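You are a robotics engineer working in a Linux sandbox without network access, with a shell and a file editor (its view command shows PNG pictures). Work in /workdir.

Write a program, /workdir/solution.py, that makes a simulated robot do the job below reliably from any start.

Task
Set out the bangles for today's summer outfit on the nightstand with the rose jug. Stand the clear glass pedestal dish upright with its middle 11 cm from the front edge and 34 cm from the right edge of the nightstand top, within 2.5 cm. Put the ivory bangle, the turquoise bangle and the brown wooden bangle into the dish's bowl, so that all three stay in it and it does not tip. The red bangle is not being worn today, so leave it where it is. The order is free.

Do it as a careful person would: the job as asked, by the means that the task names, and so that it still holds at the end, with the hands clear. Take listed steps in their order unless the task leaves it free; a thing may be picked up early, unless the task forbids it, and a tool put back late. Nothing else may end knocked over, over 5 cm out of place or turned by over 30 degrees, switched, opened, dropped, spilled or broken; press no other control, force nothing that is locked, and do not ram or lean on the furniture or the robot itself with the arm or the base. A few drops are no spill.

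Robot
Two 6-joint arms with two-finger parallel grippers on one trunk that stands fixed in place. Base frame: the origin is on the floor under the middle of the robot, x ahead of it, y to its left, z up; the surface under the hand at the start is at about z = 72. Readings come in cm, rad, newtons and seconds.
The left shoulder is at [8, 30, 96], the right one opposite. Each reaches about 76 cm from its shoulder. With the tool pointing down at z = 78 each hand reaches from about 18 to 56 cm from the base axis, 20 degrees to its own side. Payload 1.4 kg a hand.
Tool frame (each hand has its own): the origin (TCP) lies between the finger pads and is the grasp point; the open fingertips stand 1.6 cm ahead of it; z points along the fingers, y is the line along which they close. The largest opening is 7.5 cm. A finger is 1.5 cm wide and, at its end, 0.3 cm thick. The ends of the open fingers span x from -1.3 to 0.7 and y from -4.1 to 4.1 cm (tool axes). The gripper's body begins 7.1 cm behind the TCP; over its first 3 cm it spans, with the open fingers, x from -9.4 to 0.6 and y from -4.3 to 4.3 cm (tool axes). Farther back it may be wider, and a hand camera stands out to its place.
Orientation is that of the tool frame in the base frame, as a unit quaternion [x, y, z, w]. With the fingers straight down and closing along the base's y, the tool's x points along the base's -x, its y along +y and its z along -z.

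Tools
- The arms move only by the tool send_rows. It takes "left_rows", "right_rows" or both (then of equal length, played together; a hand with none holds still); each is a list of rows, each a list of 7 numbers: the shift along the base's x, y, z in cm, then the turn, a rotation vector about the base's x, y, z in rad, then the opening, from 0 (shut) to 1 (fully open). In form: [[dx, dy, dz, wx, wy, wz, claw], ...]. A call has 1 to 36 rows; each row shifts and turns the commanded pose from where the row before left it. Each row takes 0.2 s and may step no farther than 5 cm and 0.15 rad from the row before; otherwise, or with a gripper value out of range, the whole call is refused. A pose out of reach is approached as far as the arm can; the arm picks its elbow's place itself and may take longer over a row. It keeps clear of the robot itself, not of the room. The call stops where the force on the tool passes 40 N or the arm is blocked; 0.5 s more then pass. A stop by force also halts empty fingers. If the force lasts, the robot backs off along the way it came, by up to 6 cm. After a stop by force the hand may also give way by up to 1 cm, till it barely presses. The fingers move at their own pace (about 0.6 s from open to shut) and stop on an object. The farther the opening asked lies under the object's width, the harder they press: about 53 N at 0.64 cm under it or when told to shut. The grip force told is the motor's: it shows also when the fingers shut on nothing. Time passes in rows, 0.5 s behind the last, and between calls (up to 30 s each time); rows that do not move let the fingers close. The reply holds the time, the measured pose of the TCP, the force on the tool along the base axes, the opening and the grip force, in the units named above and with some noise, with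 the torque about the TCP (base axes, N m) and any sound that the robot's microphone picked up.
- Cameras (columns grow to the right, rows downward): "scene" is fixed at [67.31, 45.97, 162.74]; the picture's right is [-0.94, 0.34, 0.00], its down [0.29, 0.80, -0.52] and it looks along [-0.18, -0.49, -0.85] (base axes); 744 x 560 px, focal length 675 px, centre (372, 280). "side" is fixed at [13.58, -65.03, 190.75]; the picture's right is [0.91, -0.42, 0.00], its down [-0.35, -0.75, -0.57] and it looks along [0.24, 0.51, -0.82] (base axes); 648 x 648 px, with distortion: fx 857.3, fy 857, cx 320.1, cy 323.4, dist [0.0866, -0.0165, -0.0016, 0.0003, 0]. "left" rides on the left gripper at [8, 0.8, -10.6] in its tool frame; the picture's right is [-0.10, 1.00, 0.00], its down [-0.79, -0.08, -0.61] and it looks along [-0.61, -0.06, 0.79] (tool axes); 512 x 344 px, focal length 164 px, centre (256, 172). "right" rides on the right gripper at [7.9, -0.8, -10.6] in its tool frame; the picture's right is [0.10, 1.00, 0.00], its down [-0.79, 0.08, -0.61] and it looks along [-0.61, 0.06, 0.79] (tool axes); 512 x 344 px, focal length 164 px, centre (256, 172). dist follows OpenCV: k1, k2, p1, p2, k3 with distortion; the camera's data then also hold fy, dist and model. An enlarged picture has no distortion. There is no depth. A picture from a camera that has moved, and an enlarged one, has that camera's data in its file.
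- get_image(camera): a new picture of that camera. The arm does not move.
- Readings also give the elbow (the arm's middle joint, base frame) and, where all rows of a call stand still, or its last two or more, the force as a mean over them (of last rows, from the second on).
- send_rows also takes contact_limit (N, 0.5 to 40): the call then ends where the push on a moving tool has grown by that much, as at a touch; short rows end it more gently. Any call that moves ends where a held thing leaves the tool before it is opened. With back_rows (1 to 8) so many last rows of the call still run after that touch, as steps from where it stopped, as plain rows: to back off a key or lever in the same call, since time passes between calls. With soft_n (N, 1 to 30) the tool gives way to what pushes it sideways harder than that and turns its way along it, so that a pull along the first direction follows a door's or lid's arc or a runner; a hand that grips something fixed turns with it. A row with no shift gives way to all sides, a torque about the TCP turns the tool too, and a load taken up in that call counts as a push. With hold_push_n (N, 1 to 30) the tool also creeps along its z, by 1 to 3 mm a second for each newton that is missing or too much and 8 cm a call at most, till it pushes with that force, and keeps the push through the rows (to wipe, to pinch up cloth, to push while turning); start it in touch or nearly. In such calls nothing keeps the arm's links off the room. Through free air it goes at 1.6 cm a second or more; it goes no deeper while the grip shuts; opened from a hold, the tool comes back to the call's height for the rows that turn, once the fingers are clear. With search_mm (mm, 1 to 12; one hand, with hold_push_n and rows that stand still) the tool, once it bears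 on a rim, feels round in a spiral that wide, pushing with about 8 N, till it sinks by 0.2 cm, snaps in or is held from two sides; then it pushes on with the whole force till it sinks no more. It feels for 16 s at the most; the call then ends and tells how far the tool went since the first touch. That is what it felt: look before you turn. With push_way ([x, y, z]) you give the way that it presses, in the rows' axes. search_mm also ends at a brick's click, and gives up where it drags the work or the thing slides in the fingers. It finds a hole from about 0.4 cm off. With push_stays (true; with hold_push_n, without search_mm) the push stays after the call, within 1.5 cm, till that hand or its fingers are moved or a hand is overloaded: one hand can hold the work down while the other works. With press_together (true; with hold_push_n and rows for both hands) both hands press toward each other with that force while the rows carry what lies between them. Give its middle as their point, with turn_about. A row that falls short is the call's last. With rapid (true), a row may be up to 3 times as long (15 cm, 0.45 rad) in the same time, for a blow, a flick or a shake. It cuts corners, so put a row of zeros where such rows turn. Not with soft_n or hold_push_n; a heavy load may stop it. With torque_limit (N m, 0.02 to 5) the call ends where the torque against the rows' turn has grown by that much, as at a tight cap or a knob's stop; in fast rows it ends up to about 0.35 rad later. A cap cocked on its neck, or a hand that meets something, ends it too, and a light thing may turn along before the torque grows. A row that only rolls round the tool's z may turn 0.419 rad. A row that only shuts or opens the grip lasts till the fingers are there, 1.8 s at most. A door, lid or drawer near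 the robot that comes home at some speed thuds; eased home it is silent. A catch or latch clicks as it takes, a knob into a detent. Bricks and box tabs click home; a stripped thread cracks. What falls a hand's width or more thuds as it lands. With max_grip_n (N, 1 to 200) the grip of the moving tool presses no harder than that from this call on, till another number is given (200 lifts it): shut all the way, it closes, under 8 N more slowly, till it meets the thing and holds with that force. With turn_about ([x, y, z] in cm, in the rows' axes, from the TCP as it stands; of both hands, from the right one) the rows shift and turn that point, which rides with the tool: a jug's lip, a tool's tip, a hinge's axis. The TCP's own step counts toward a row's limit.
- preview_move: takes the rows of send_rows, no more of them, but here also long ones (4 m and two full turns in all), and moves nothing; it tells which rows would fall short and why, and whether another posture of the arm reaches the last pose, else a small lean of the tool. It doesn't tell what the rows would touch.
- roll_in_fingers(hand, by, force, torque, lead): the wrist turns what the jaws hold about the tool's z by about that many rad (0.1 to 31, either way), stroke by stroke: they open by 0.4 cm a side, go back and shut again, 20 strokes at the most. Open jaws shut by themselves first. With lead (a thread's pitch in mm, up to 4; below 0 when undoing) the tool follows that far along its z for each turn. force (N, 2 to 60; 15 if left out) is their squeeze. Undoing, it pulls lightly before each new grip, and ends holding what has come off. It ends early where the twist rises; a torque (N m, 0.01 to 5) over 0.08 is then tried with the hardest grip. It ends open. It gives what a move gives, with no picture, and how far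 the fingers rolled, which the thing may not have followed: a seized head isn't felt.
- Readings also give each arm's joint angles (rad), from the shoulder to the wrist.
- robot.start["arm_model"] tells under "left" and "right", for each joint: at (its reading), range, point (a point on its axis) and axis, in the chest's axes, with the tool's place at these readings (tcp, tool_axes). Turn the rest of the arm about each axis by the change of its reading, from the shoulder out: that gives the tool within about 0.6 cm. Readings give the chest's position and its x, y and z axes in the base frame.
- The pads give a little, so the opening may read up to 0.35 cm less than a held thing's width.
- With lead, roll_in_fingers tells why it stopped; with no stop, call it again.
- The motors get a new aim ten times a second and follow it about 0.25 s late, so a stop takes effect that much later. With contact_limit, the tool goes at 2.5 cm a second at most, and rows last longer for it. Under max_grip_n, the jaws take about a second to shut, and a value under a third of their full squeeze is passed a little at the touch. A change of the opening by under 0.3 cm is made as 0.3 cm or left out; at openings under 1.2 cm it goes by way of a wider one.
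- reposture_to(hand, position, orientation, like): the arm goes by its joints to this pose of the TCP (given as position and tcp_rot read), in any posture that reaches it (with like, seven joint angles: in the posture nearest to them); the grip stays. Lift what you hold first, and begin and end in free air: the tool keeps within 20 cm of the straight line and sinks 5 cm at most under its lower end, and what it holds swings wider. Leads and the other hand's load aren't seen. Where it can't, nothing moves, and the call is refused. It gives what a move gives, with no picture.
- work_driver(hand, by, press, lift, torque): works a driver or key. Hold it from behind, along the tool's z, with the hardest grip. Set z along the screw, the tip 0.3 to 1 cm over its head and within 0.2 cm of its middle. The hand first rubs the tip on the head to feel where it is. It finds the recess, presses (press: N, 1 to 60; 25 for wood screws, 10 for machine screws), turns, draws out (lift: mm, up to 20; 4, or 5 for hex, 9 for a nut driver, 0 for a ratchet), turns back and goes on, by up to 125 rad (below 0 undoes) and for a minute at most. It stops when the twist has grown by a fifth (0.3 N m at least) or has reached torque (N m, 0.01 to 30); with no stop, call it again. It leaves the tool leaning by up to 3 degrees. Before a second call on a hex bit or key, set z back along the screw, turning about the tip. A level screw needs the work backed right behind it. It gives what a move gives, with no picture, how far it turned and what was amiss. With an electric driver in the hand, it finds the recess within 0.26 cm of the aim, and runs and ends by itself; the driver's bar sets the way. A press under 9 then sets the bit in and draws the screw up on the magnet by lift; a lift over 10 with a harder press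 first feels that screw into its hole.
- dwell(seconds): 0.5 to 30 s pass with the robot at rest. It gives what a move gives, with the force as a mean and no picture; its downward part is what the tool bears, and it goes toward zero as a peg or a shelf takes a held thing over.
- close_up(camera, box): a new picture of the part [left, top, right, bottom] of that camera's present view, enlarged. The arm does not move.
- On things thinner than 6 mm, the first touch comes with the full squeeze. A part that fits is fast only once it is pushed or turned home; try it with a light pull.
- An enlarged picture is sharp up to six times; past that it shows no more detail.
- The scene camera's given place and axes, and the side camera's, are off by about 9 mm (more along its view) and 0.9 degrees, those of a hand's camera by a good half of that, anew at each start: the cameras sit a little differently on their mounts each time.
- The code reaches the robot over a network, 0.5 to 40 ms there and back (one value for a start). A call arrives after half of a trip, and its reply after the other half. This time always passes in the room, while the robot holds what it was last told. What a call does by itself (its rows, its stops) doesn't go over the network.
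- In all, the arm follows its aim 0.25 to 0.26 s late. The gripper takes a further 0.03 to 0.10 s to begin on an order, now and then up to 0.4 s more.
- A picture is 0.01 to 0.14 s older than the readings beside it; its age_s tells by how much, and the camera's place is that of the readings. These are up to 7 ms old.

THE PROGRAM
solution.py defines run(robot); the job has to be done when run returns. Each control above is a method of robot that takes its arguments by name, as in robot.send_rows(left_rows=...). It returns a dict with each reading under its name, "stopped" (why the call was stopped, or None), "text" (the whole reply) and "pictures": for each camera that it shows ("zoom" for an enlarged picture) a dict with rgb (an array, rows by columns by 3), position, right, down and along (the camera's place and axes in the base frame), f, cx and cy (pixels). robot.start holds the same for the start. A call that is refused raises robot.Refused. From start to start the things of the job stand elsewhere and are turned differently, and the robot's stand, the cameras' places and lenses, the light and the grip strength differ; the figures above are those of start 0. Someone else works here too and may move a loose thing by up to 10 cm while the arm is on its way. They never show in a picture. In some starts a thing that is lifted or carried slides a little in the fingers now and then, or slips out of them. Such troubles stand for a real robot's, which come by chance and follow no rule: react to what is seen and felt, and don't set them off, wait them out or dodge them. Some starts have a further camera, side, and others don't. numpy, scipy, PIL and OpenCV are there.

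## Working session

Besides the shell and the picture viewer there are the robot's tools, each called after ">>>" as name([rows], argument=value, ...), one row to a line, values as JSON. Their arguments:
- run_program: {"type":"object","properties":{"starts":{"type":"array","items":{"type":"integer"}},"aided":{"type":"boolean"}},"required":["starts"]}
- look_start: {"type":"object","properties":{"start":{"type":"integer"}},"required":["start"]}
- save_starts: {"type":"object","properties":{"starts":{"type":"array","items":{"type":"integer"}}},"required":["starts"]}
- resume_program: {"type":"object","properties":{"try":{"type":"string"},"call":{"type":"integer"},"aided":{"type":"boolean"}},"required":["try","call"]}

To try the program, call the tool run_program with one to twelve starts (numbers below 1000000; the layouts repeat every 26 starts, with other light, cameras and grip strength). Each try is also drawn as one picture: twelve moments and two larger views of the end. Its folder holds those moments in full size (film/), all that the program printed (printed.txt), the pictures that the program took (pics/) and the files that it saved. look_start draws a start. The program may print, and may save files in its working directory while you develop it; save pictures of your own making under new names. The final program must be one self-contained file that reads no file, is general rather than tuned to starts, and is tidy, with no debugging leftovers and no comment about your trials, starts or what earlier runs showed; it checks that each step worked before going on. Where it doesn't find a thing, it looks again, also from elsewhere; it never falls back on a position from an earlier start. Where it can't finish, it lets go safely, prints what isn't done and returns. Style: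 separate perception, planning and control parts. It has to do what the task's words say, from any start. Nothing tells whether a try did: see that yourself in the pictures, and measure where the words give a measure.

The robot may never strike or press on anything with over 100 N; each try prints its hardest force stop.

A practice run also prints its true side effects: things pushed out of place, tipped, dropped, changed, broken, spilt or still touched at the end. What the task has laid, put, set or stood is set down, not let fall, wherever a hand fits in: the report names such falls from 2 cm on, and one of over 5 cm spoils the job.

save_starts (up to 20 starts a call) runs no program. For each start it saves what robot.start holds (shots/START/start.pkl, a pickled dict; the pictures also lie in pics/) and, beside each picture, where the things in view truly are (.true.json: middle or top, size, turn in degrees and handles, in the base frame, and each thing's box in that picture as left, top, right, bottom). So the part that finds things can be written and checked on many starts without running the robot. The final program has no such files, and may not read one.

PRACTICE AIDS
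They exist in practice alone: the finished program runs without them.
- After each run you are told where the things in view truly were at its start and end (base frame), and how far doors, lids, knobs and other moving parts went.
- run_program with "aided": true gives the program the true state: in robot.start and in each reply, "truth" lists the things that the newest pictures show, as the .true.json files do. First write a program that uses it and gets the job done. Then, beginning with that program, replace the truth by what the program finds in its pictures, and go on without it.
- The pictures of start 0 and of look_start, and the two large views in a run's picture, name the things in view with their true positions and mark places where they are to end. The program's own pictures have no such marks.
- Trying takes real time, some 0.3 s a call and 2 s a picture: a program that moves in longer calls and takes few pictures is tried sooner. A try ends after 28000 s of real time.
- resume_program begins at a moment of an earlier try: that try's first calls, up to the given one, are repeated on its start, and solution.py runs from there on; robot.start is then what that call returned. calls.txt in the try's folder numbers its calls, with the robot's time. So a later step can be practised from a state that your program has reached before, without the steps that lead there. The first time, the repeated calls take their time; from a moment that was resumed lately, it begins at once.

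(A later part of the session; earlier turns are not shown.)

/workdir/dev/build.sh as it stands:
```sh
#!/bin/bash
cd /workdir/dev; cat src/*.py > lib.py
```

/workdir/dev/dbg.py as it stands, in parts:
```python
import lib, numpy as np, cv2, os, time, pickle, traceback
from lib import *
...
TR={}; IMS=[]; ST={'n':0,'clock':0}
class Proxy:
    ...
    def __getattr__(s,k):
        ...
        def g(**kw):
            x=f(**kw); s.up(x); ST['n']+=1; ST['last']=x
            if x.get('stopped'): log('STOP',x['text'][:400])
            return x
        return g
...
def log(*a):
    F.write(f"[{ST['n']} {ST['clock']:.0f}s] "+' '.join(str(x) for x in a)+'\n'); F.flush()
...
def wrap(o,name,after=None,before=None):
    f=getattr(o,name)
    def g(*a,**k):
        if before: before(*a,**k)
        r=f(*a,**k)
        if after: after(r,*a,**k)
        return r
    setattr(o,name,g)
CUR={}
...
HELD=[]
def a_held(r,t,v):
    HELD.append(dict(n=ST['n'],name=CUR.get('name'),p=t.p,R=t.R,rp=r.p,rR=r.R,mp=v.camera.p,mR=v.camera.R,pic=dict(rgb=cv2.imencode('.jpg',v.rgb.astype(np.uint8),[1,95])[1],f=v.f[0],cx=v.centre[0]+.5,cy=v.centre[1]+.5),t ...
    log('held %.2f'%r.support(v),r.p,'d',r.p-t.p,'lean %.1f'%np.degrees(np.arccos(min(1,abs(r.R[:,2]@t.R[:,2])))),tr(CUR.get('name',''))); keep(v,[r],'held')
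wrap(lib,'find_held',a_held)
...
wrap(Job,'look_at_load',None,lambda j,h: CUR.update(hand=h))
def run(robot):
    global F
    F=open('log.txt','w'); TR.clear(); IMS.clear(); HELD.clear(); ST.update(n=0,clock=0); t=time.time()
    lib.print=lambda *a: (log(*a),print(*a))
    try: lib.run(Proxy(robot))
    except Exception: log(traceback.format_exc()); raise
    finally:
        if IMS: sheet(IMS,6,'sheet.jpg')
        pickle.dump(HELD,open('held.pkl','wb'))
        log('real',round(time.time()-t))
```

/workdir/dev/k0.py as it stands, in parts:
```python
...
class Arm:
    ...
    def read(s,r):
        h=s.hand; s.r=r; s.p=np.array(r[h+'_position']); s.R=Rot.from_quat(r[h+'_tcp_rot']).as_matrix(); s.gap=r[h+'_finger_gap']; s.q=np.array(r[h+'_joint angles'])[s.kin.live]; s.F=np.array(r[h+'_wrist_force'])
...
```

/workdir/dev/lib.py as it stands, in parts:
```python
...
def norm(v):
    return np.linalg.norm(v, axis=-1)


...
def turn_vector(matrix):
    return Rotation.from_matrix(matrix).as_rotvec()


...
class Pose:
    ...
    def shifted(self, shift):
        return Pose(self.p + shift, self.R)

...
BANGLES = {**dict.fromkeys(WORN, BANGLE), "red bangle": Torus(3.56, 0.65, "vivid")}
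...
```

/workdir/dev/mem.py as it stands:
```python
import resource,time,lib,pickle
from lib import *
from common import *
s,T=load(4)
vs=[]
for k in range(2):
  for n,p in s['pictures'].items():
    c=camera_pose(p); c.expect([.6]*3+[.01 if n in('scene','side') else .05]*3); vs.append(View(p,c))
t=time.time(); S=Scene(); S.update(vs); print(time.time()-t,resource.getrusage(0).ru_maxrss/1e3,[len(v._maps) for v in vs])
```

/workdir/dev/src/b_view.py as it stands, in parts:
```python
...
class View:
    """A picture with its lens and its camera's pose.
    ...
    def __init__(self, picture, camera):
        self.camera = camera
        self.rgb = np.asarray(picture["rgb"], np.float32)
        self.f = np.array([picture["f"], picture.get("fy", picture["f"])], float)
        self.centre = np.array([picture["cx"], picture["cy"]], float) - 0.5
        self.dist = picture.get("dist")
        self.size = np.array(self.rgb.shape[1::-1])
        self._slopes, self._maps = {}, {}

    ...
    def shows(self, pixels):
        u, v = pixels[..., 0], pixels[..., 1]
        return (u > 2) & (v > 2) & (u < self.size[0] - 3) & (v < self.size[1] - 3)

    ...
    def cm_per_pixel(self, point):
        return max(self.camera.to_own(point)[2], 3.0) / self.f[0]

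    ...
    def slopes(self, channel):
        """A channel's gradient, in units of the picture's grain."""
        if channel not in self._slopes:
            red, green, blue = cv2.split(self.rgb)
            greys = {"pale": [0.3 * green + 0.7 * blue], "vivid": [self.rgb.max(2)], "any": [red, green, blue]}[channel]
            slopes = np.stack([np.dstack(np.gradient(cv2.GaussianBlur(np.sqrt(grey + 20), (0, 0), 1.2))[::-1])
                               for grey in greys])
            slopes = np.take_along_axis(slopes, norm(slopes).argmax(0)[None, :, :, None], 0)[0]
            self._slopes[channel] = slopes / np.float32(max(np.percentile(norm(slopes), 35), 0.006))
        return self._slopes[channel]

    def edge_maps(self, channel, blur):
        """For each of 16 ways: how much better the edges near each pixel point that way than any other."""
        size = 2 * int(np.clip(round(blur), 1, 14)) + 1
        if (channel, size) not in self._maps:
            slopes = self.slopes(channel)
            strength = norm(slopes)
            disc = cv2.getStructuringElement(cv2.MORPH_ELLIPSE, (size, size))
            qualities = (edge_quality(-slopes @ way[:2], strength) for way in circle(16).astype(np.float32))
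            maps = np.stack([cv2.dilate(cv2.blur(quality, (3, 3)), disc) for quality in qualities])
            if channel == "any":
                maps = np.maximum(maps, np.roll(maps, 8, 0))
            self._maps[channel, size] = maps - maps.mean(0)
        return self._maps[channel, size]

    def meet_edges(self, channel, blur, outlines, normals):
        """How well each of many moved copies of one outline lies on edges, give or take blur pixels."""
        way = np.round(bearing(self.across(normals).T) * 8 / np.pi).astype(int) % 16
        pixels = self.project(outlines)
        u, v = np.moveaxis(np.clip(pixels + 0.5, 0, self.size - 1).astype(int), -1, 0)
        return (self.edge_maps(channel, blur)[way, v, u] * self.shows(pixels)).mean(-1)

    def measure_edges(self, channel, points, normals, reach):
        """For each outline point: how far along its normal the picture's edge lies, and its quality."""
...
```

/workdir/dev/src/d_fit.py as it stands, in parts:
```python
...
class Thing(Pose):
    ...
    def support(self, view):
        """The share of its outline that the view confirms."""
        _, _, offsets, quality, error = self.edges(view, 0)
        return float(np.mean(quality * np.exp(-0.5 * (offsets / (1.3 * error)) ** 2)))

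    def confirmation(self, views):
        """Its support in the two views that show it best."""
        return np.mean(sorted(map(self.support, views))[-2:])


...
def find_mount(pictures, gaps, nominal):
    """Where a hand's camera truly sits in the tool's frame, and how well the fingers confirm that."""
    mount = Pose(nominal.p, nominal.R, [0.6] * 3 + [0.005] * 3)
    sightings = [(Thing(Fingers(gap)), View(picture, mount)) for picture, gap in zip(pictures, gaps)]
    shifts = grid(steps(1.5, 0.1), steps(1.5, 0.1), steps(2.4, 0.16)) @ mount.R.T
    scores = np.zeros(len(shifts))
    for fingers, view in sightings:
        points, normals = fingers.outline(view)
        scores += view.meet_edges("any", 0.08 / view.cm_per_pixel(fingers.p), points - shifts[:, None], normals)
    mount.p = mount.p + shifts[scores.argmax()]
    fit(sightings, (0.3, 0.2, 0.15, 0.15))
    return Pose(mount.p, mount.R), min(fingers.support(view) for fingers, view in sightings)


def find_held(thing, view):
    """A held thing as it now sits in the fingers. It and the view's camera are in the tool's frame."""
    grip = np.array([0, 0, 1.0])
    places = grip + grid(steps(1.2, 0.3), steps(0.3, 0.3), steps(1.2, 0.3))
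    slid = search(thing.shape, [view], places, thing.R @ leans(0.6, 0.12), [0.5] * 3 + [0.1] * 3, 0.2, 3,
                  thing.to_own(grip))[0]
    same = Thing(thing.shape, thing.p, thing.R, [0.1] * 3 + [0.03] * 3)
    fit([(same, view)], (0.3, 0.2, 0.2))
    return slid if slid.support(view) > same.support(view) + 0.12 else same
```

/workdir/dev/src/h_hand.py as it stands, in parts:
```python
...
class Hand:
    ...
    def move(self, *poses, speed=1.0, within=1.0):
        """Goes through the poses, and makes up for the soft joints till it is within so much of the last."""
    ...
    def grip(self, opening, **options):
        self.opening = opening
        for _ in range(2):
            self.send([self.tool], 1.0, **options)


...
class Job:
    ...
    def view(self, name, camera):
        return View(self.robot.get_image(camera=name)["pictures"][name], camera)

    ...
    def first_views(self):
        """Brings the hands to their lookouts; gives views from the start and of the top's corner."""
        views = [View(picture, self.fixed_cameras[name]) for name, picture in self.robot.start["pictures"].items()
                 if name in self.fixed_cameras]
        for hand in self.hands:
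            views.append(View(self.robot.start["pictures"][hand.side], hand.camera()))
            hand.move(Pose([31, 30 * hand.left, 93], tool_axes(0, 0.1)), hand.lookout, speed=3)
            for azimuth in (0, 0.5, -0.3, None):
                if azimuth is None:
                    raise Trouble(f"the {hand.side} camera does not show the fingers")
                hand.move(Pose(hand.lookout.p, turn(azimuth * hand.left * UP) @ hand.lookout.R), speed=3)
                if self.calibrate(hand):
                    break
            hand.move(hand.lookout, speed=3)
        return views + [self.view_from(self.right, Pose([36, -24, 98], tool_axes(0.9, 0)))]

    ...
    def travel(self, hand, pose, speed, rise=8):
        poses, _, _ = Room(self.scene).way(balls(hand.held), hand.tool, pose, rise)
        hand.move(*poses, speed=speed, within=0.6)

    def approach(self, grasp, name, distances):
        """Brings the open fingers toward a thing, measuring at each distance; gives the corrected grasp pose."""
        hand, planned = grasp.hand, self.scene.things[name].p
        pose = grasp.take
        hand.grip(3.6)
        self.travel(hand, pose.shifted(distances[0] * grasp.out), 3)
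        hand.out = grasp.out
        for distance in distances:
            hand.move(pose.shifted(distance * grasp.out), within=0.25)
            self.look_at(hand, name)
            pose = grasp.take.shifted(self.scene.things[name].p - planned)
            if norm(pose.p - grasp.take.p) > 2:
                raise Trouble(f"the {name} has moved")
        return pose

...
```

```bash
cd /workdir && grep -v "  way\|  locate" runs/012_start3/log.txt | cut -c1-200 | sed -n 3,100p
```

```text
[25 20s] update 9 views; ivory[ 42.5 -15.9]0.93 red b[ 41.8 -28.1]0.91 turqu[39.   9.3]0.81 woode[42.2 19.2]0.76 night[ 35.7 -37.6]0.71 photo[56.7  3.5]0.68 jug[ 64.2 -25.6]0.60 lamp[62.5 20.6]0.56 di
[25 20s] PLAN dish right 0.6 0.85 1.0 8.3
[34 52s] track dish True [67.72 -6.61 71.93] 0.49 cam [ 0.02 -0.56 -0.39] [ 0.8 -0.6  1.2] TRUE [68.0, -6.5, 78.4] 0
[44 60s] track dish False [67.72 -6.61 71.93] 0.07 cam [-0.25 -0.01 -0.19] [ 0.1 -0.8  0.2] TRUE [67.1, -3.7, 78.4] 0
[44 60s] Trouble: the dish is not where it was
[55 69s] update 4 views; ivory[ 42.5 -15.9]0.92 red b[ 41.8 -28.1]0.81 turqu[39.   9.3]0.83 woode[42.3 19.2]0.78 night[ 35.7 -37.6]0.70 photo[56.7  3.5]0.70 jug[ 64.2 -25.6]0.50 lamp[62.5 20.6]0.55 di
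[55 69s] PLAN dish right 0.8 0.6 1.0 4.1
[62 78s] track dish True [66.61 -3.87 71.94] 0.61 cam [ 0.02 -0.63  0.05] [0.6 0.6 1.3] TRUE [67.1, -3.7, 78.4] 0
[66 81s] track dish True [66.61 -3.95 71.94] 0.62 cam [ 0.08 -0.39 -0.04] [ 0.1 -0.   0.1] TRUE [67.1, -3.7, 78.4] 0
[71 85s] track dish True [66.45 -4.14 71.94] 0.50 cam [-0.29 -0.3  -0.26] [-0.3 -0.5  1. ] TRUE [67.1, -3.7, 78.4] 0
[83 96s] held 0.50 [ 6.77 -2.11 11.08] d [ 0.06  0.29 -0.  ] lean 2.3 TRUE [66.9, -3.7, 79.5] 2
[83 96s] pinched tool [63.93 -8.44 85.36] err [-0.44 -0.87 -0.59] [1.  1.7 0.4] gap 0.48 TRUE [66.9, -3.7, 79.5] 2
[87 100s] held 0.65 [ 6.79 -2.08 11.06] d [ 0.02  0.03 -0.01] lean 0.1 TRUE [67.8, -7.1, 80.2] 1
[91 106s] held 0.56 [ 6.77 -2.04 11.09] d [-0.02  0.03  0.03] lean 0.3 TRUE [55.0, -13.1, 80.0] 1
[95 111s] held 0.67 [ 6.76 -2.06 11.1 ] d [-0.02 -0.01  0.01] lean 0.6 TRUE [47.1, -3.8, 79.6] 1
[104 118s] lower 0.54 tool [45.75 -8.01 84.27] err [-0.03 -0.68 -0.37] [ 1.1  2.6 -1.5] gap 0.48 off [0.24 0.19 0.54] TRUE [47.4, -3.1, 78.5] 2
[104 118s] before let go [47.31 -3.18 72.13] tilt 1.8 TRUE [47.4, -3.1, 78.5] 2
[106 120s] let go tool [45.97 -7.89 84.5 ] err [-0.03 -0.68 -0.37] [ 1.1  2.6 -1.5] gap 3.55 TRUE [47.6, -3.1, 78.4] 0 TRUE [47.6, -3.1, 78.4] 0
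[116 128s] update 4 views; ivory[ 42.5 -15.9]0.92 red b[ 41.8 -28.1]0.81 turqu[39.   9.3]0.83 woode[42.2 19.2]0.76 night[ 35.7 -37.6]0.70 photo[56.7  3.5]0.70 jug[ 64.2 -25.6]0.50 lamp[62.5 20.6]0.55 
[116 128s] PLAN ivory bangle right 0.3 0.4 -1.0 11.6
[123 137s] track ivory bangle True [ 42.42 -15.93  72.6 ] 0.77 cam [-0.22 -0.23  0.2 ] [-0.8  0.3 -0.4] TRUE [42.7, -15.8, 72.5] 0
[127 139s] track ivory bangle True [ 42.39 -15.92  72.61] 0.71 cam [-0.11 -0.01  0.2 ] [-0.6 -0.1 -0.2] TRUE [42.7, -15.8, 72.5] 0
[135 146s] lower 0.07 tool [ 44.17 -18.73  73.8 ] err [-0.37 -0.53  0.02] [-0.8  2.1 -2.6] gap 3.55 off [-0.19 -0.05  0.07] TRUE [42.7, -15.8, 72.5] 0
[140 151s] held 0.62 [0.01 3.38 1.29] d [-0.1  -0.15  0.06] lean 0.7 TRUE [42.7, -15.7, 74.9] 1
[140 151s] pinched tool [ 44.55 -18.62  76.29] err [-0.37 -0.53  0.02] [-0.8  2.1 -2.6] gap 1.0 TRUE [42.7, -15.7, 74.9] 1
[144 154s] track dish True [47.37 -3.29 71.96] 0.58 cam [ 0.15 -0.06 -0.3 ] [ 0.9 -0.1  0.2] TRUE [47.6, -3.1, 78.4] 0
[145 154s] held 0.60 [0.01 3.35 1.29] d [-0.   -0.03 -0.  ] lean 0.3 TRUE [45.9, -13.7, 88.1] 2
[149 158s] track dish True [47.41 -3.27 71.97] 0.67 cam [ 0.07 -0.12 -0.11] [-0.4 -0.1 -0. ] TRUE [47.6, -3.1, 78.4] 0
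[150 158s] held 0.59 [0.   3.4  1.33] d [-0.01  0.05  0.04] lean 0.1 TRUE [47.7, -3.3, 87.6] 1
[153 160s] track dish True [47.42 -3.28 71.98] 0.65 cam [-0.03 -0.07  0.01] [-0.2 -0.2  0.1] TRUE [47.6, -3.1, 78.4] 0
[154 160s] held 0.60 [-0.02  3.42  1.37] d [-0.02  0.02  0.04] lean 0.1 TRUE [47.7, -3.2, 85.9] 1
[163 168s] before let go [47.31 -3.04 84.41] tilt 0.2 TRUE [47.3, -2.8, 84.4] 0
[165 169s] let go tool [48.88 -5.98 85.91] err [-0.17 -0.71 -0.32] [-0.5  1.9 -2.4] gap 1.81 TRUE [47.5, -2.9, 83.1] 6 TRUE [47.6, -3.1, 78.4] 0
[168 172s] track dish True [47.43 -3.27 71.99] 0.68 cam [ 0.02  0.2  -0.01] [-0.   0.3 -0.1] TRUE [47.6, -3.1, 78.4] 0
[168 172s] bowl ivory bangle True (array([-0.15,  0.12, 11.09]), 5) TRUE [47.5, -2.9, 83.1] 6
[168 172s]    support [0.7]
[178 179s] update 4 views; turqu[39.   9.3]0.82 red b[ 41.8 -28.1]0.80 woode[42.2 19.2]0.78 night[ 35.7 -37.6]0.69 photo[56.7  3.5]0.69 jug[ 64.2 -25.6]0.52 lamp[62.5 20.6]0.55 dish[47.4 -3.2]0.70 bow
[178 179s] PLAN turquoise bangle right 0.3 0.0 1.0 11.0
[184 188s] track turquoise bangle True [39.05  9.33 72.64] 0.68 cam [ 0.07 -0.54 -0.17] [-2.  -0.4 -0.5] TRUE [39.3, 9.5, 72.5] 0
[192 194s] track turquoise bangle True [39.04  9.3  72.63] 0.70 cam [-0.05 -0.26 -0.14] [ 0.2 -0.2  0.3] TRUE [39.3, 9.5, 72.5] 0
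[207 206s] lower -0.06 tool [36.17 11.12 73.69] err [ 0.01 -1.06 -0.58] [-1.1  1.6 -2.3] gap 3.59 off [ 0.02  0.05 -0.06] TRUE [39.3, 9.5, 72.5] 0
[212 211s] held 0.66 [ 0.02 -3.34  1.18] d [0.03 0.17 0.08] lean 0.0 TRUE [39.0, 9.5, 75.0] 0
[212 211s] pinched tool [36.11 11.12 76.32] err [ 0.01 -1.06 -0.58] [-1.1  1.6 -2.3] gap 1.0 TRUE [39.0, 9.5, 75.0] 0
[213 213s] Trouble: the right hand does not get to its place
[233 232s] lower 0.54 tool [44.98 11.35 73.7 ] err [ 0.01 -1.06 -0.58] [-1.1  1.6 -2.3] gap 1.0 off [-0.1  -0.16  0.54] TRUE [47.6, 9.6, 72.5] 0
[233 232s] before let go [47.6   9.27 72.56] tilt 0.3 TRUE [47.6, 9.6, 72.5] 0
[235 233s] let go tool [45.18 11.67 73.77] err [ 0.01 -1.06 -0.58] [-1.1  1.6 -2.3] gap 3.59 TRUE [47.6, 9.6, 72.5] 0 TRUE [47.6, -3.1, 78.4] 0
[246 244s] update 4 views; turqu[47.3  9.4]0.77 red b[ 41.8 -28.1]0.79 woode[42.2 19.2]0.77 night[ 35.7 -37.6]0.71 photo[56.7  3.5]0.68 jug[ 64.2 -25.6]0.51 lamp[62.5 20.6]0.55 dish[47.4 -3.2]0.69 bow
[246 244s] PLAN turquoise bangle left 0.66 0.4 1.0 21.1
[252 251s] track turquoise bangle True [47.33  9.38 72.57] 0.73 cam [0.14 0.37 0.25] [1.1 0.3 0.3] TRUE [47.6, 9.6, 72.5] 0
[256 254s] track turquoise bangle True [47.39  9.39 72.55] 0.61 cam [0.05 0.08 0.03] [ 0.1 -0.1 -0. ] TRUE [47.6, 9.6, 72.5] 0
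[263 259s] lower 0.10 tool [47.05 12.78 73.67] err [-0.02  0.5  -0.48] [ 4.7  1.1 -2.3] gap 3.59 off [-0.05  0.02  0.1 ] TRUE [47.6, 9.6, 72.5] 0
[269 266s] held 0.58 [ 0.18 -3.4   1.37] d [-0.56 -0.21  0.45] lean 0.4 TRUE [48.0, 9.3, 74.9] 1
[269 266s] pinched tool [47.55 12.57 76.19] err [-0.02  0.5  -0.48] [ 4.7  1.1 -2.3] gap 0.96 TRUE [48.0, 9.3, 74.9] 1
[273 270s] track dish True [47.34 -3.18 71.97] 0.63 cam [-0.09 -0.32 -0.66] [-0.9 -1.1  0.3] TRUE [47.6, -3.1, 78.4] 0
[274 270s] held 0.52 [ 0.19 -3.4   1.41] d [0.01 0.   0.03] lean 0.3 TRUE [47.4, 7.8, 87.4] 1
[278 274s] track dish True [47.28 -3.23 71.95] 0.72 cam [ 0.09  0.14 -0.08] [ 0.6 -0.4 -0. ] TRUE [47.6, -3.1, 78.4] 0
[279 274s] held 0.51 [ 0.17 -3.42  1.4 ] d [-0.02 -0.02 -0.01] lean 0.9 TRUE [47.6, -2.5, 87.7] 1
[283 276s] track dish True [47.29 -3.26 71.93] 0.73 cam [-0.06  0.02 -0.02] [ 0.1 -0.2  0. ] TRUE [47.6, -3.1, 78.4] 0
[284 276s] held 0.51 [ 0.16 -3.45  1.4 ] d [-0.01 -0.03 -0.  ] lean 0.3 TRUE [47.5, -2.9, 85.8] 1
[286 278s] before let go [47.14 -3.45 84.64] tilt 0.1 TRUE [47.4, -2.9, 84.8] 2
[288 280s] let go tool [48.74 -0.34 85.69] err [ 0.1   0.39 -0.93] [ 4.5 -0.6 -1.9] gap 1.78 TRUE [47.5, -3.0, 84.1] 6 TRUE [47.6, -3.1, 78.4] 0
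[292 283s] track dish True [47.29 -3.23 71.92] 0.62 cam [-0.01 -0.15 -0.12] [-0.1  0.1 -0.2] TRUE [47.6, -3.1, 78.4] 0
[292 283s] bowl turquoise bangle True (array([-0.17,  0.  , 11.94]), 6) TRUE [47.5, -3.0, 84.1] 6
[292 283s]    support [0.72]
[302 291s] update 4 views; red b[ 41.8 -28.1]0.81 woode[42.2 19.2]0.75 night[ 35.7 -37.6]0.71 photo[56.7  3.5]0.71 jug[ 64.2 -25.6]0.53 lamp[62.5 20.6]0.56 dish[47.4 -3.2]0.74 bowl ['ivory bangle', 't
[302 291s] PLAN wooden bangle left 0.54 0.0 1.0 11.4
[308 300s] track wooden bangle True [42.25 19.15 72.64] 0.74 cam [ 0.21 -0.04  0.59] [0.1 0.9 0.2] TRUE [42.5, 19.4, 72.5] 0
[311 302s] track wooden bangle True [42.36 19.12 72.63] 0.72 cam [ 0.02  0.08 -0.02] [-0.1  0.1 -0.1] TRUE [42.5, 19.4, 72.5] 0
[320 309s] lower -0.13 tool [42.78 22.43 73.58] err [-0.04 -0.02 -0.46] [ 3.3  1.5 -2.6] gap 3.59 off [-0.07 -0.04 -0.13] TRUE [42.5, 19.4, 72.5] 0
[325 315s] held 0.56 [ 0.19 -3.27  1.14] d [ 0.05 -0.11  0.07] lean 0.4 TRUE [42.7, 19.3, 74.9] 0
[325 315s] pinched tool [43.04 22.22 76.15] err [-0.04 -0.02 -0.46] [ 3.3  1.5 -2.6] gap 0.93 TRUE [42.7, 19.3, 74.9] 0
[329 318s] track dish True [47.34 -3.18 71.93] 0.66 cam [-0.02  0.2  -0.36] [ 0.4 -1.2  0.2] TRUE [47.6, -3.1, 78.4] 0
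[330 318s] held 0.47 [ 0.16 -3.28  1.13] d [-0.04 -0.01 -0.01] lean 0.1 TRUE [45.9, 7.9, 88.4] 1
[333 322s] track dish True [47.3  -3.24 71.92] 0.78 cam [-0.04  0.05 -0.2 ] [ 0.5 -0.6  0.1] TRUE [47.6, -3.1, 78.4] 0
[334 322s] held 0.46 [ 0.16 -3.29  1.14] d [ 0.   -0.01  0.  ] lean 0.3 TRUE [47.7, -2.9, 88.3] 0
[338 324s] track dish True [47.32 -3.26 71.9 ] 0.76 cam [-0.02 -0.    0.05] [ 0.1 -0.  -0. ] TRUE [47.6, -3.1, 78.4] 0
[339 324s] held 0.52 [ 0.16 -3.34  1.16] d [-0.   -0.05  0.02] lean 0.5 TRUE [47.5, -3.0, 86.1] 1
[340 326s] before let go [47.25 -3.37 85.5 ] tilt 0.4 TRUE [47.6, -3.2, 85.4] 1
[342 327s] let go tool [48.94 -0.43 86.37] err [ 0.09  0.38 -0.83] [ 4.4 -0.3 -2.3] gap 1.7 TRUE [47.6, -3.3, 85.0] 6 TRUE [47.6, -3.1, 78.4] 0
[346 331s] track dish True [47.35 -3.25 71.92] 0.67 cam [ 0.03 -0.05 -0.18] [-0.  -0.  -0.2] TRUE [47.6, -3.1, 78.4] 0
[346 331s] bowl wooden bangle True (array([-0.05, -0.22, 13.  ]), 8) TRUE [47.6, -3.3, 85.0] 6
[346 331s]    support [0.67]
[356 338s] update 4 views; red b[ 41.8 -28.1]0.80 night[ 35.7 -37.6]0.71 photo[56.7  3.5]0.68 jug[ 64.2 -25.6]0.51 lamp[62.5 20.6]0.56 dish[47.4 -3.2]0.72 bowl ['ivory bangle', 'turquoise bangle', 'wo
[356 338s] Done.
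[356 338s] real 500
```

```bash
cd /workdir && dmesg 2>/dev/null | grep -i "killed\|oom" | tail -4; grep -n "^\[2[01][0-9] \|^\[2[23][0-9] " runs/012_start3/log.txt | cut -c1-220 | head -14; sed -n 183,193p runs/012_start3/calls.txt | cut -c1-200; sed -n 210,226p runs/012_start3/calls.txt | cut -c1-250; grep -v "  way\|  locate" runs/012_start1/log.txt | cut -c1-200 | tail -24
```

```text
80:[207 206s] lower -0.06 tool [36.17 11.12 73.69] err [ 0.01 -1.06 -0.58] [-1.1  1.6 -2.3] gap 3.59 off [ 0.02  0.05 -0.06] TRUE [39.3, 9.5, 72.5] 0
81:[212 211s] held 0.66 [ 0.02 -3.34  1.18] d [0.03 0.17 0.08] lean 0.0 TRUE [39.0, 9.5, 75.0] 0
82:[212 211s] pinched tool [36.11 11.12 76.32] err [ 0.01 -1.06 -0.58] [-1.1  1.6 -2.3] gap 1.0 TRUE [39.0, 9.5, 75.0] 0
83:[212 211s]   way [36.1 11.1 76.3] [array([36.5, 10.3, 82.7]), array([37.2,  9.8, 88.9]), array([38.5,  8. , 88.9])] cost 22 clear 2.6
84:[213 213s] Trouble: the right hand does not get to its place
85:[215 214s]   way [36.3 10.8 81.3] [array([39.2, 11. , 81.3]), array([42.2, 11.2, 81.2]), array([45.1, 11.5, 81.2])] cost 10 clear 3.5
86:[233 232s] lower 0.54 tool [44.98 11.35 73.7 ] err [ 0.01 -1.06 -0.58] [-1.1  1.6 -2.3] gap 1.0 off [-0.1  -0.16  0.54] TRUE [47.6, 9.6, 72.5] 0
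87:[233 232s] before let go [47.6   9.27 72.56] tilt 0.3 TRUE [47.6, 9.6, 72.5] 0
88:[235 233s] let go tool [45.18 11.67 73.77] err [ 0.01 -1.06 -0.58] [-1.1  1.6 -2.3] gap 3.59 TRUE [47.6, 9.6, 72.5] 0 TRUE [47.6, -3.1, 78.4] 0
89:[238 237s]   way [45.  11.2 78.4] [array([40.8,  7.2, 88.6]), array([37.1, -7.6, 94.9]), array([ 35., -23., 100.])] cost 49 clear 3.5
183 188.5 s get_image
184 188.7 s close_up
185 190.6 s send_rows
186 191.3 s send_rows
187 192.0 s send_rows
188 192.8 s send_rows
189 193.5 s send_rows
190 194.2 s send_rows
191 194.3 s get_image
192 194.4 s close_up
193 195.3 s send_rows
210 209.7 s send_rows
211 211.2 s send_rows
212 211.2 s close_up
213 212.9 s send_rows
214 213.7 s send_rows
215 214.4 s send_rows
216 216.5 s send_rows
217 217.2 s send_rows
218 217.9 s send_rows
219 218.8 s send_rows
220 219.5 s send_rows
221 220.2 s send_rows
222 221.0 s send_rows
223 223.9 s send_rows
224 224.6 s send_rows
225 225.6 s send_rows
226 226.5 s send_rows
[207 202s] bowl turquoise bangle True (array([ 0.09,  0.12, 11.94]), 5) TRUE [47.9, -7.8, 84.1] 4
[207 202s]    support [0.67]
[217 209s] update 4 views; woode[44.2 26.9]0.68 red b[ 41.7 -33. ]0.77 night[ 35.6 -42.4]0.78 photo[56.7 -1.4]0.67 jug[ 64.1 -30.6]0.50 lamp[62.6 15.7]0.59 dish[47.6 -7.9]0.72 bowl ['ivory bangle', 't
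[217 209s] PLAN wooden bangle left 0.66 0.0 1.0 12.9
[224 218s] track wooden bangle True [43.99 26.91 72.66] 0.66 cam [-0.21  0.31  0.22] [ 0.7 -0.4 -0.1] TRUE [44.2, 27.0, 72.5] 0
[230 222s] track wooden bangle True [44.13 26.87 72.66] 0.62 cam [ 0.08  0.1  -0.01] [ 0.1 -0.3  0.2] TRUE [44.2, 27.0, 72.5] 0
[246 234s] lower 0.11 tool [43.92 30.18 73.78] err [-0.3  -0.11  1.02] [-1.7 -3.1  1.4] gap 3.59 off [ 0.01 -0.07  0.11] TRUE [44.2, 27.0, 72.5] 0
[252 240s] held 0.41 [ 0.58 -3.34  0.88] d [-0.08  0.01  0.  ] lean 1.5 TRUE [44.8, 26.9, 75.0] 0
[252 240s] pinched tool [44.28 30.19 76.24] err [-0.3  -0.11  1.02] [-1.7 -3.1  1.4] gap 0.97 TRUE [44.8, 26.9, 75.0] 0
[256 245s] track dish True [47.57 -7.84 71.91] 0.58 cam [-0.19 -0.22 -0.39] [-1.   1.7 -0.5] TRUE [47.8, -7.8, 78.4] 0
[257 245s] held 0.46 [ 0.55 -3.36  0.9 ] d [-0.03 -0.02  0.02] lean 1.5 TRUE [46.5, 2.4, 88.1] 2
[261 249s] track dish True [47.52 -7.89 71.92] 0.70 cam [-0.22 -0.12 -0.02] [-0.2  0.6  0.3] TRUE [47.8, -7.8, 78.4] 0
[262 249s] held 0.45 [ 0.52 -3.32  0.92] d [-0.02  0.04  0.02] lean 0.4 TRUE [47.9, -8.0, 88.4] 1
[266 252s] track dish True [47.49 -7.91 71.91] 0.69 cam [-0.07  0.02 -0.06] [-0.3 -0.2 -0. ] TRUE [47.8, -7.8, 78.4] 0
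[267 252s] held 0.63 [ 0.44 -3.41  1.7 ] d [-0.08 -0.09  0.79] lean 28.6 TRUE [48.0, -8.1, 86.0] 0
[270 258s] before let go [47.5  -7.84 85.5 ] tilt 0.3 TRUE [47.1, -7.2, 86.5] 30
[272 261s] let go tool [48.9  -4.4  85.93] err [-0.93 -0.53  0.51] [-3.2 -1.   1.3] gap 1.76 TRUE [47.4, -7.4, 84.8] 16 TRUE [47.8, -7.8, 78.4] 0
[275 263s] track dish False [47.49 -7.91 71.91] 0.26 cam [-0.32  0.52 -0.04] [-1.9 -0.7 -1.3] TRUE [47.8, -7.8, 78.4] 0
[275 263s] Trouble: the dish is not where it was
[285 271s] update 4 views; red b[ 41.7 -33. ]0.77 night[ 35.6 -42.4]0.78 photo[56.7 -1.4]0.64 jug[ 64.1 -30.6]0.51 lamp[62.6 15.7]0.58 dish[47.6 -7.9]0.72 bowl ['ivory bangle', 'turquoise bangle'] mis
[289 271s] bowl wooden bangle True (array([-0.4 ,  0.39, 12.82]), 17) TRUE [47.4, -7.4, 84.8] 16
[289 271s]    support [0.65, 0.76, 0.67, 0.62]
[289 271s] Done.
[289 271s] real 431
```

View /workdir/runs/012_start1/sheet.jpg

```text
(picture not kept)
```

```bash
cd /workdir/dev && python - <<'E'
p='src/b_view.py'; s=open(p).read()
s=s.replace('''        if (channel, size) not in self._maps:
''','''        if self._maps.get(channel, [0])[0] != size:
''')
s=s.replace('''            maps = np.stack([cv2.dilate(cv2.blur(quality, (3, 3)), disc) for quality in qualities])
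''','''            maps = np.stack([cv2.dilate(cv2.blur((100 * quality).astype(np.uint8), (3, 3)), disc)
                             for quality in qualities]).view(np.int8)
''')
s=s.replace('''            self._maps[channel, size] = maps - maps.mean(0)
        return self._maps[channel, size]
''','''            self._maps[channel] = size, maps - maps.mean(0, np.float32).round().astype(np.int8)
        return self._maps[channel][1]
''')
s=s.replace("* self.shows(pixels)).mean(-1)\n\n    def measure","* self.shows(pixels)).mean(-1) / 100\n\n    def measure")
s=s.replace('self.rgb = np.asarray(picture["rgb"], np.float32)','self.rgb = np.ascontiguousarray(picture["rgb"], np.uint8)')
s=s.replace('''            red, green, blue = cv2.split(self.rgb)
            greys = {"pale": [0.3 * green + 0.7 * blue], "vivid": [self.rgb.max(2)], "any": [red, green, blue]}[channel]
''','''            red, green, blue = colours = np.moveaxis(self.rgb, 2, 0).astype(np.float32, order="C")
            greys = {"pale": [0.3 * green + 0.7 * blue], "vivid": [colours.max(0)], "any": colours}[channel]
''')
open(p,'w').write(s)
p='src/d_fit.py'; s=open(p).read()
s=s.replace('''        scores += view.meet_edges("any", 0.08 / view.cm_per_pixel(fingers.p), points - shifts[:, None], normals)
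''','''        blur = 0.08 / view.cm_per_pixel(fingers.p)
        scores += np.concatenate([view.meet_edges("any", blur, points - part[:, None], normals)
                                  for part in np.array_split(shifts, 30)])
''')
s=s.replace("return np.mean(sorted(map(self.support, views))[-2:])","return np.prod(sorted(map(self.support, views))[-2:]) ** 0.5")
s=s.replace('''    return slid if slid.support(view) > same.support(view) + 0.12 else same
''','''    doubt = 0.12 + 0.4 * norm(turn_vector(slid.R @ same.R.T))
    return slid if slid.support(view) > same.support(view) + doubt else same
''')
open(p,'w').write(s)
p='src/h_hand.py'; s=open(p).read()
s=s.replace('''        hand.grip(3.6)
        self.travel(hand, pose.shifted(distances[0]''','''        other = self.left if hand is self.right else self.right
        other.move(other.lookout.shifted([-3, 12 * other.left, 0]), speed=3)
        hand.grip(3.6)
        self.travel(hand, pose.shifted(distances[0]''')
s=s.replace('''            for hand in self.hands:
                any(self''','''            for hand in sorted(self.hands, key=lambda hand: hand.opening):
                any(self''')
open(p,'w').write(s)
E
cat > rec.py <<'E'
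"""record / replay of perception calls"""
import pickle, io, cv2, numpy as np, lib, glob
def shapes(): return {id(v):k for k,v in vars(lib).items() if isinstance(v,(lib.Solid,lib.Torus,lib.Corner))}|{id(lib.BANGLES['red bangle']):'RED'}
def mkview(png,d):
    v=lib.View(dict(rgb=cv2.imdecode(png,1),f=d['f'][0],fy=d['f'][1],cx=d['centre'][0]+.5,cy=d['centre'][1]+.5,dist=d['dist']),d['camera']); return v
class P(pickle.Pickler):
    def persistent_id(s,o): return s.sh.get(id(o))
    def reducer_override(s,o):
        if isinstance(o,lib.View): return mkview,(cv2.imencode('.png',o.rgb,[16,1])[1],dict(f=o.f,centre=o.centre,dist=o.dist,camera=o.camera))
        return NotImplemented
class U(pickle.Unpickler):
    def persistent_load(s,k): return lib.BANGLES['red bangle'] if k=='RED' else getattr(lib,k)
def dump(o,path):
    with open(path,'wb') as f:
        p=P(f); p.sh=shapes(); p.dump(o)
def load(path): return U(open(path,'rb')).load()
def cases(kind,runs='*'): return sorted(glob.glob(f'/workdir/runs/{runs}/rec_{kind}_*.pkl'))
E
python - <<'E'
p='/workdir/dev/dbg.py'; s=open(p).read()
a=s.index("HELD=[]"); b=s.index("    log('held %.2f'")
s=s[:a]+"def a_held(r,t,v):\n"+s[b:]
s=s.replace(" HELD.clear();","").replace("        pickle.dump(HELD,open('held.pkl','wb'))\n","")
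s=s.replace("import lib,","import resource, rec, lib,")
s=s.replace("def run(robot):","""def recorder(kind):
    def f(*a):
        h=CUR.get('hand'); rec.dump(dict(args=a,truth=dict(TR),name=CUR.get('name'),tool=h.tool if h else None,gap=h.gap if h else None),f"rec_{kind}_{ST['n']:03d}.pkl")
    return f
wrap(Scene,'update',None,recorder('update')); wrap(Scene,'track',None,recorder('track')); wrap(lib,'find_held',None,recorder('held')); wrap(Scene,'find_in_bowl',None,recorder('bowl'))
def run(robot):""")
s=s.replace("""            if x.get('stopped'): log('STOP',x['text'][:400])
""","""            if k=='send_rows':
                side='left' if 'left_rows' in kw else 'right'; rows=np.array(kw[side+'_rows']); p=np.array(x[side+'_position']); name=TR.get('glass pedestal dish' if CUR.get('name')=='dish' else CUR.get('name'))
                M.write(f"{ST['n']} {x['clock']:.1f} {side[0]} n={len(rows)} cmd {rows[:,:3].sum(0)} {np.degrees(rows[:,3:6].sum(0)).round(1)} got {p-ST.get(side,p)} at {p} F {np.array(x[side+'_wrist_force'])} gap {x[side+'_finger_gap']} {name and (name['centre'],name.get('tilt'))}\\n"); M.flush(); ST[side]=p
                T.write(f"{ST['n']} {x['text']}\\n"); T.flush()
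            if x.get('stopped'): log('STOP',x['stopped'])
""")
s=s.replace("    global F\n","    global F,M,T\n    M=open('moves.txt','w'); T=open('texts.txt','w')\n")
s=s.replace("log('real',round(time.time()-t))","log('real',round(time.time()-t),'cpu',round(time.process_time()),'MB',resource.getrusage(0).ru_maxrss//1000)")
open(p,'w').write(s)
E
./build.sh && python -c "import lib, dbg" && python mem.py
```

```text
15.14850664138794 238.84 [2, 2, 2, 2, 2, 2, 2, 2]
```

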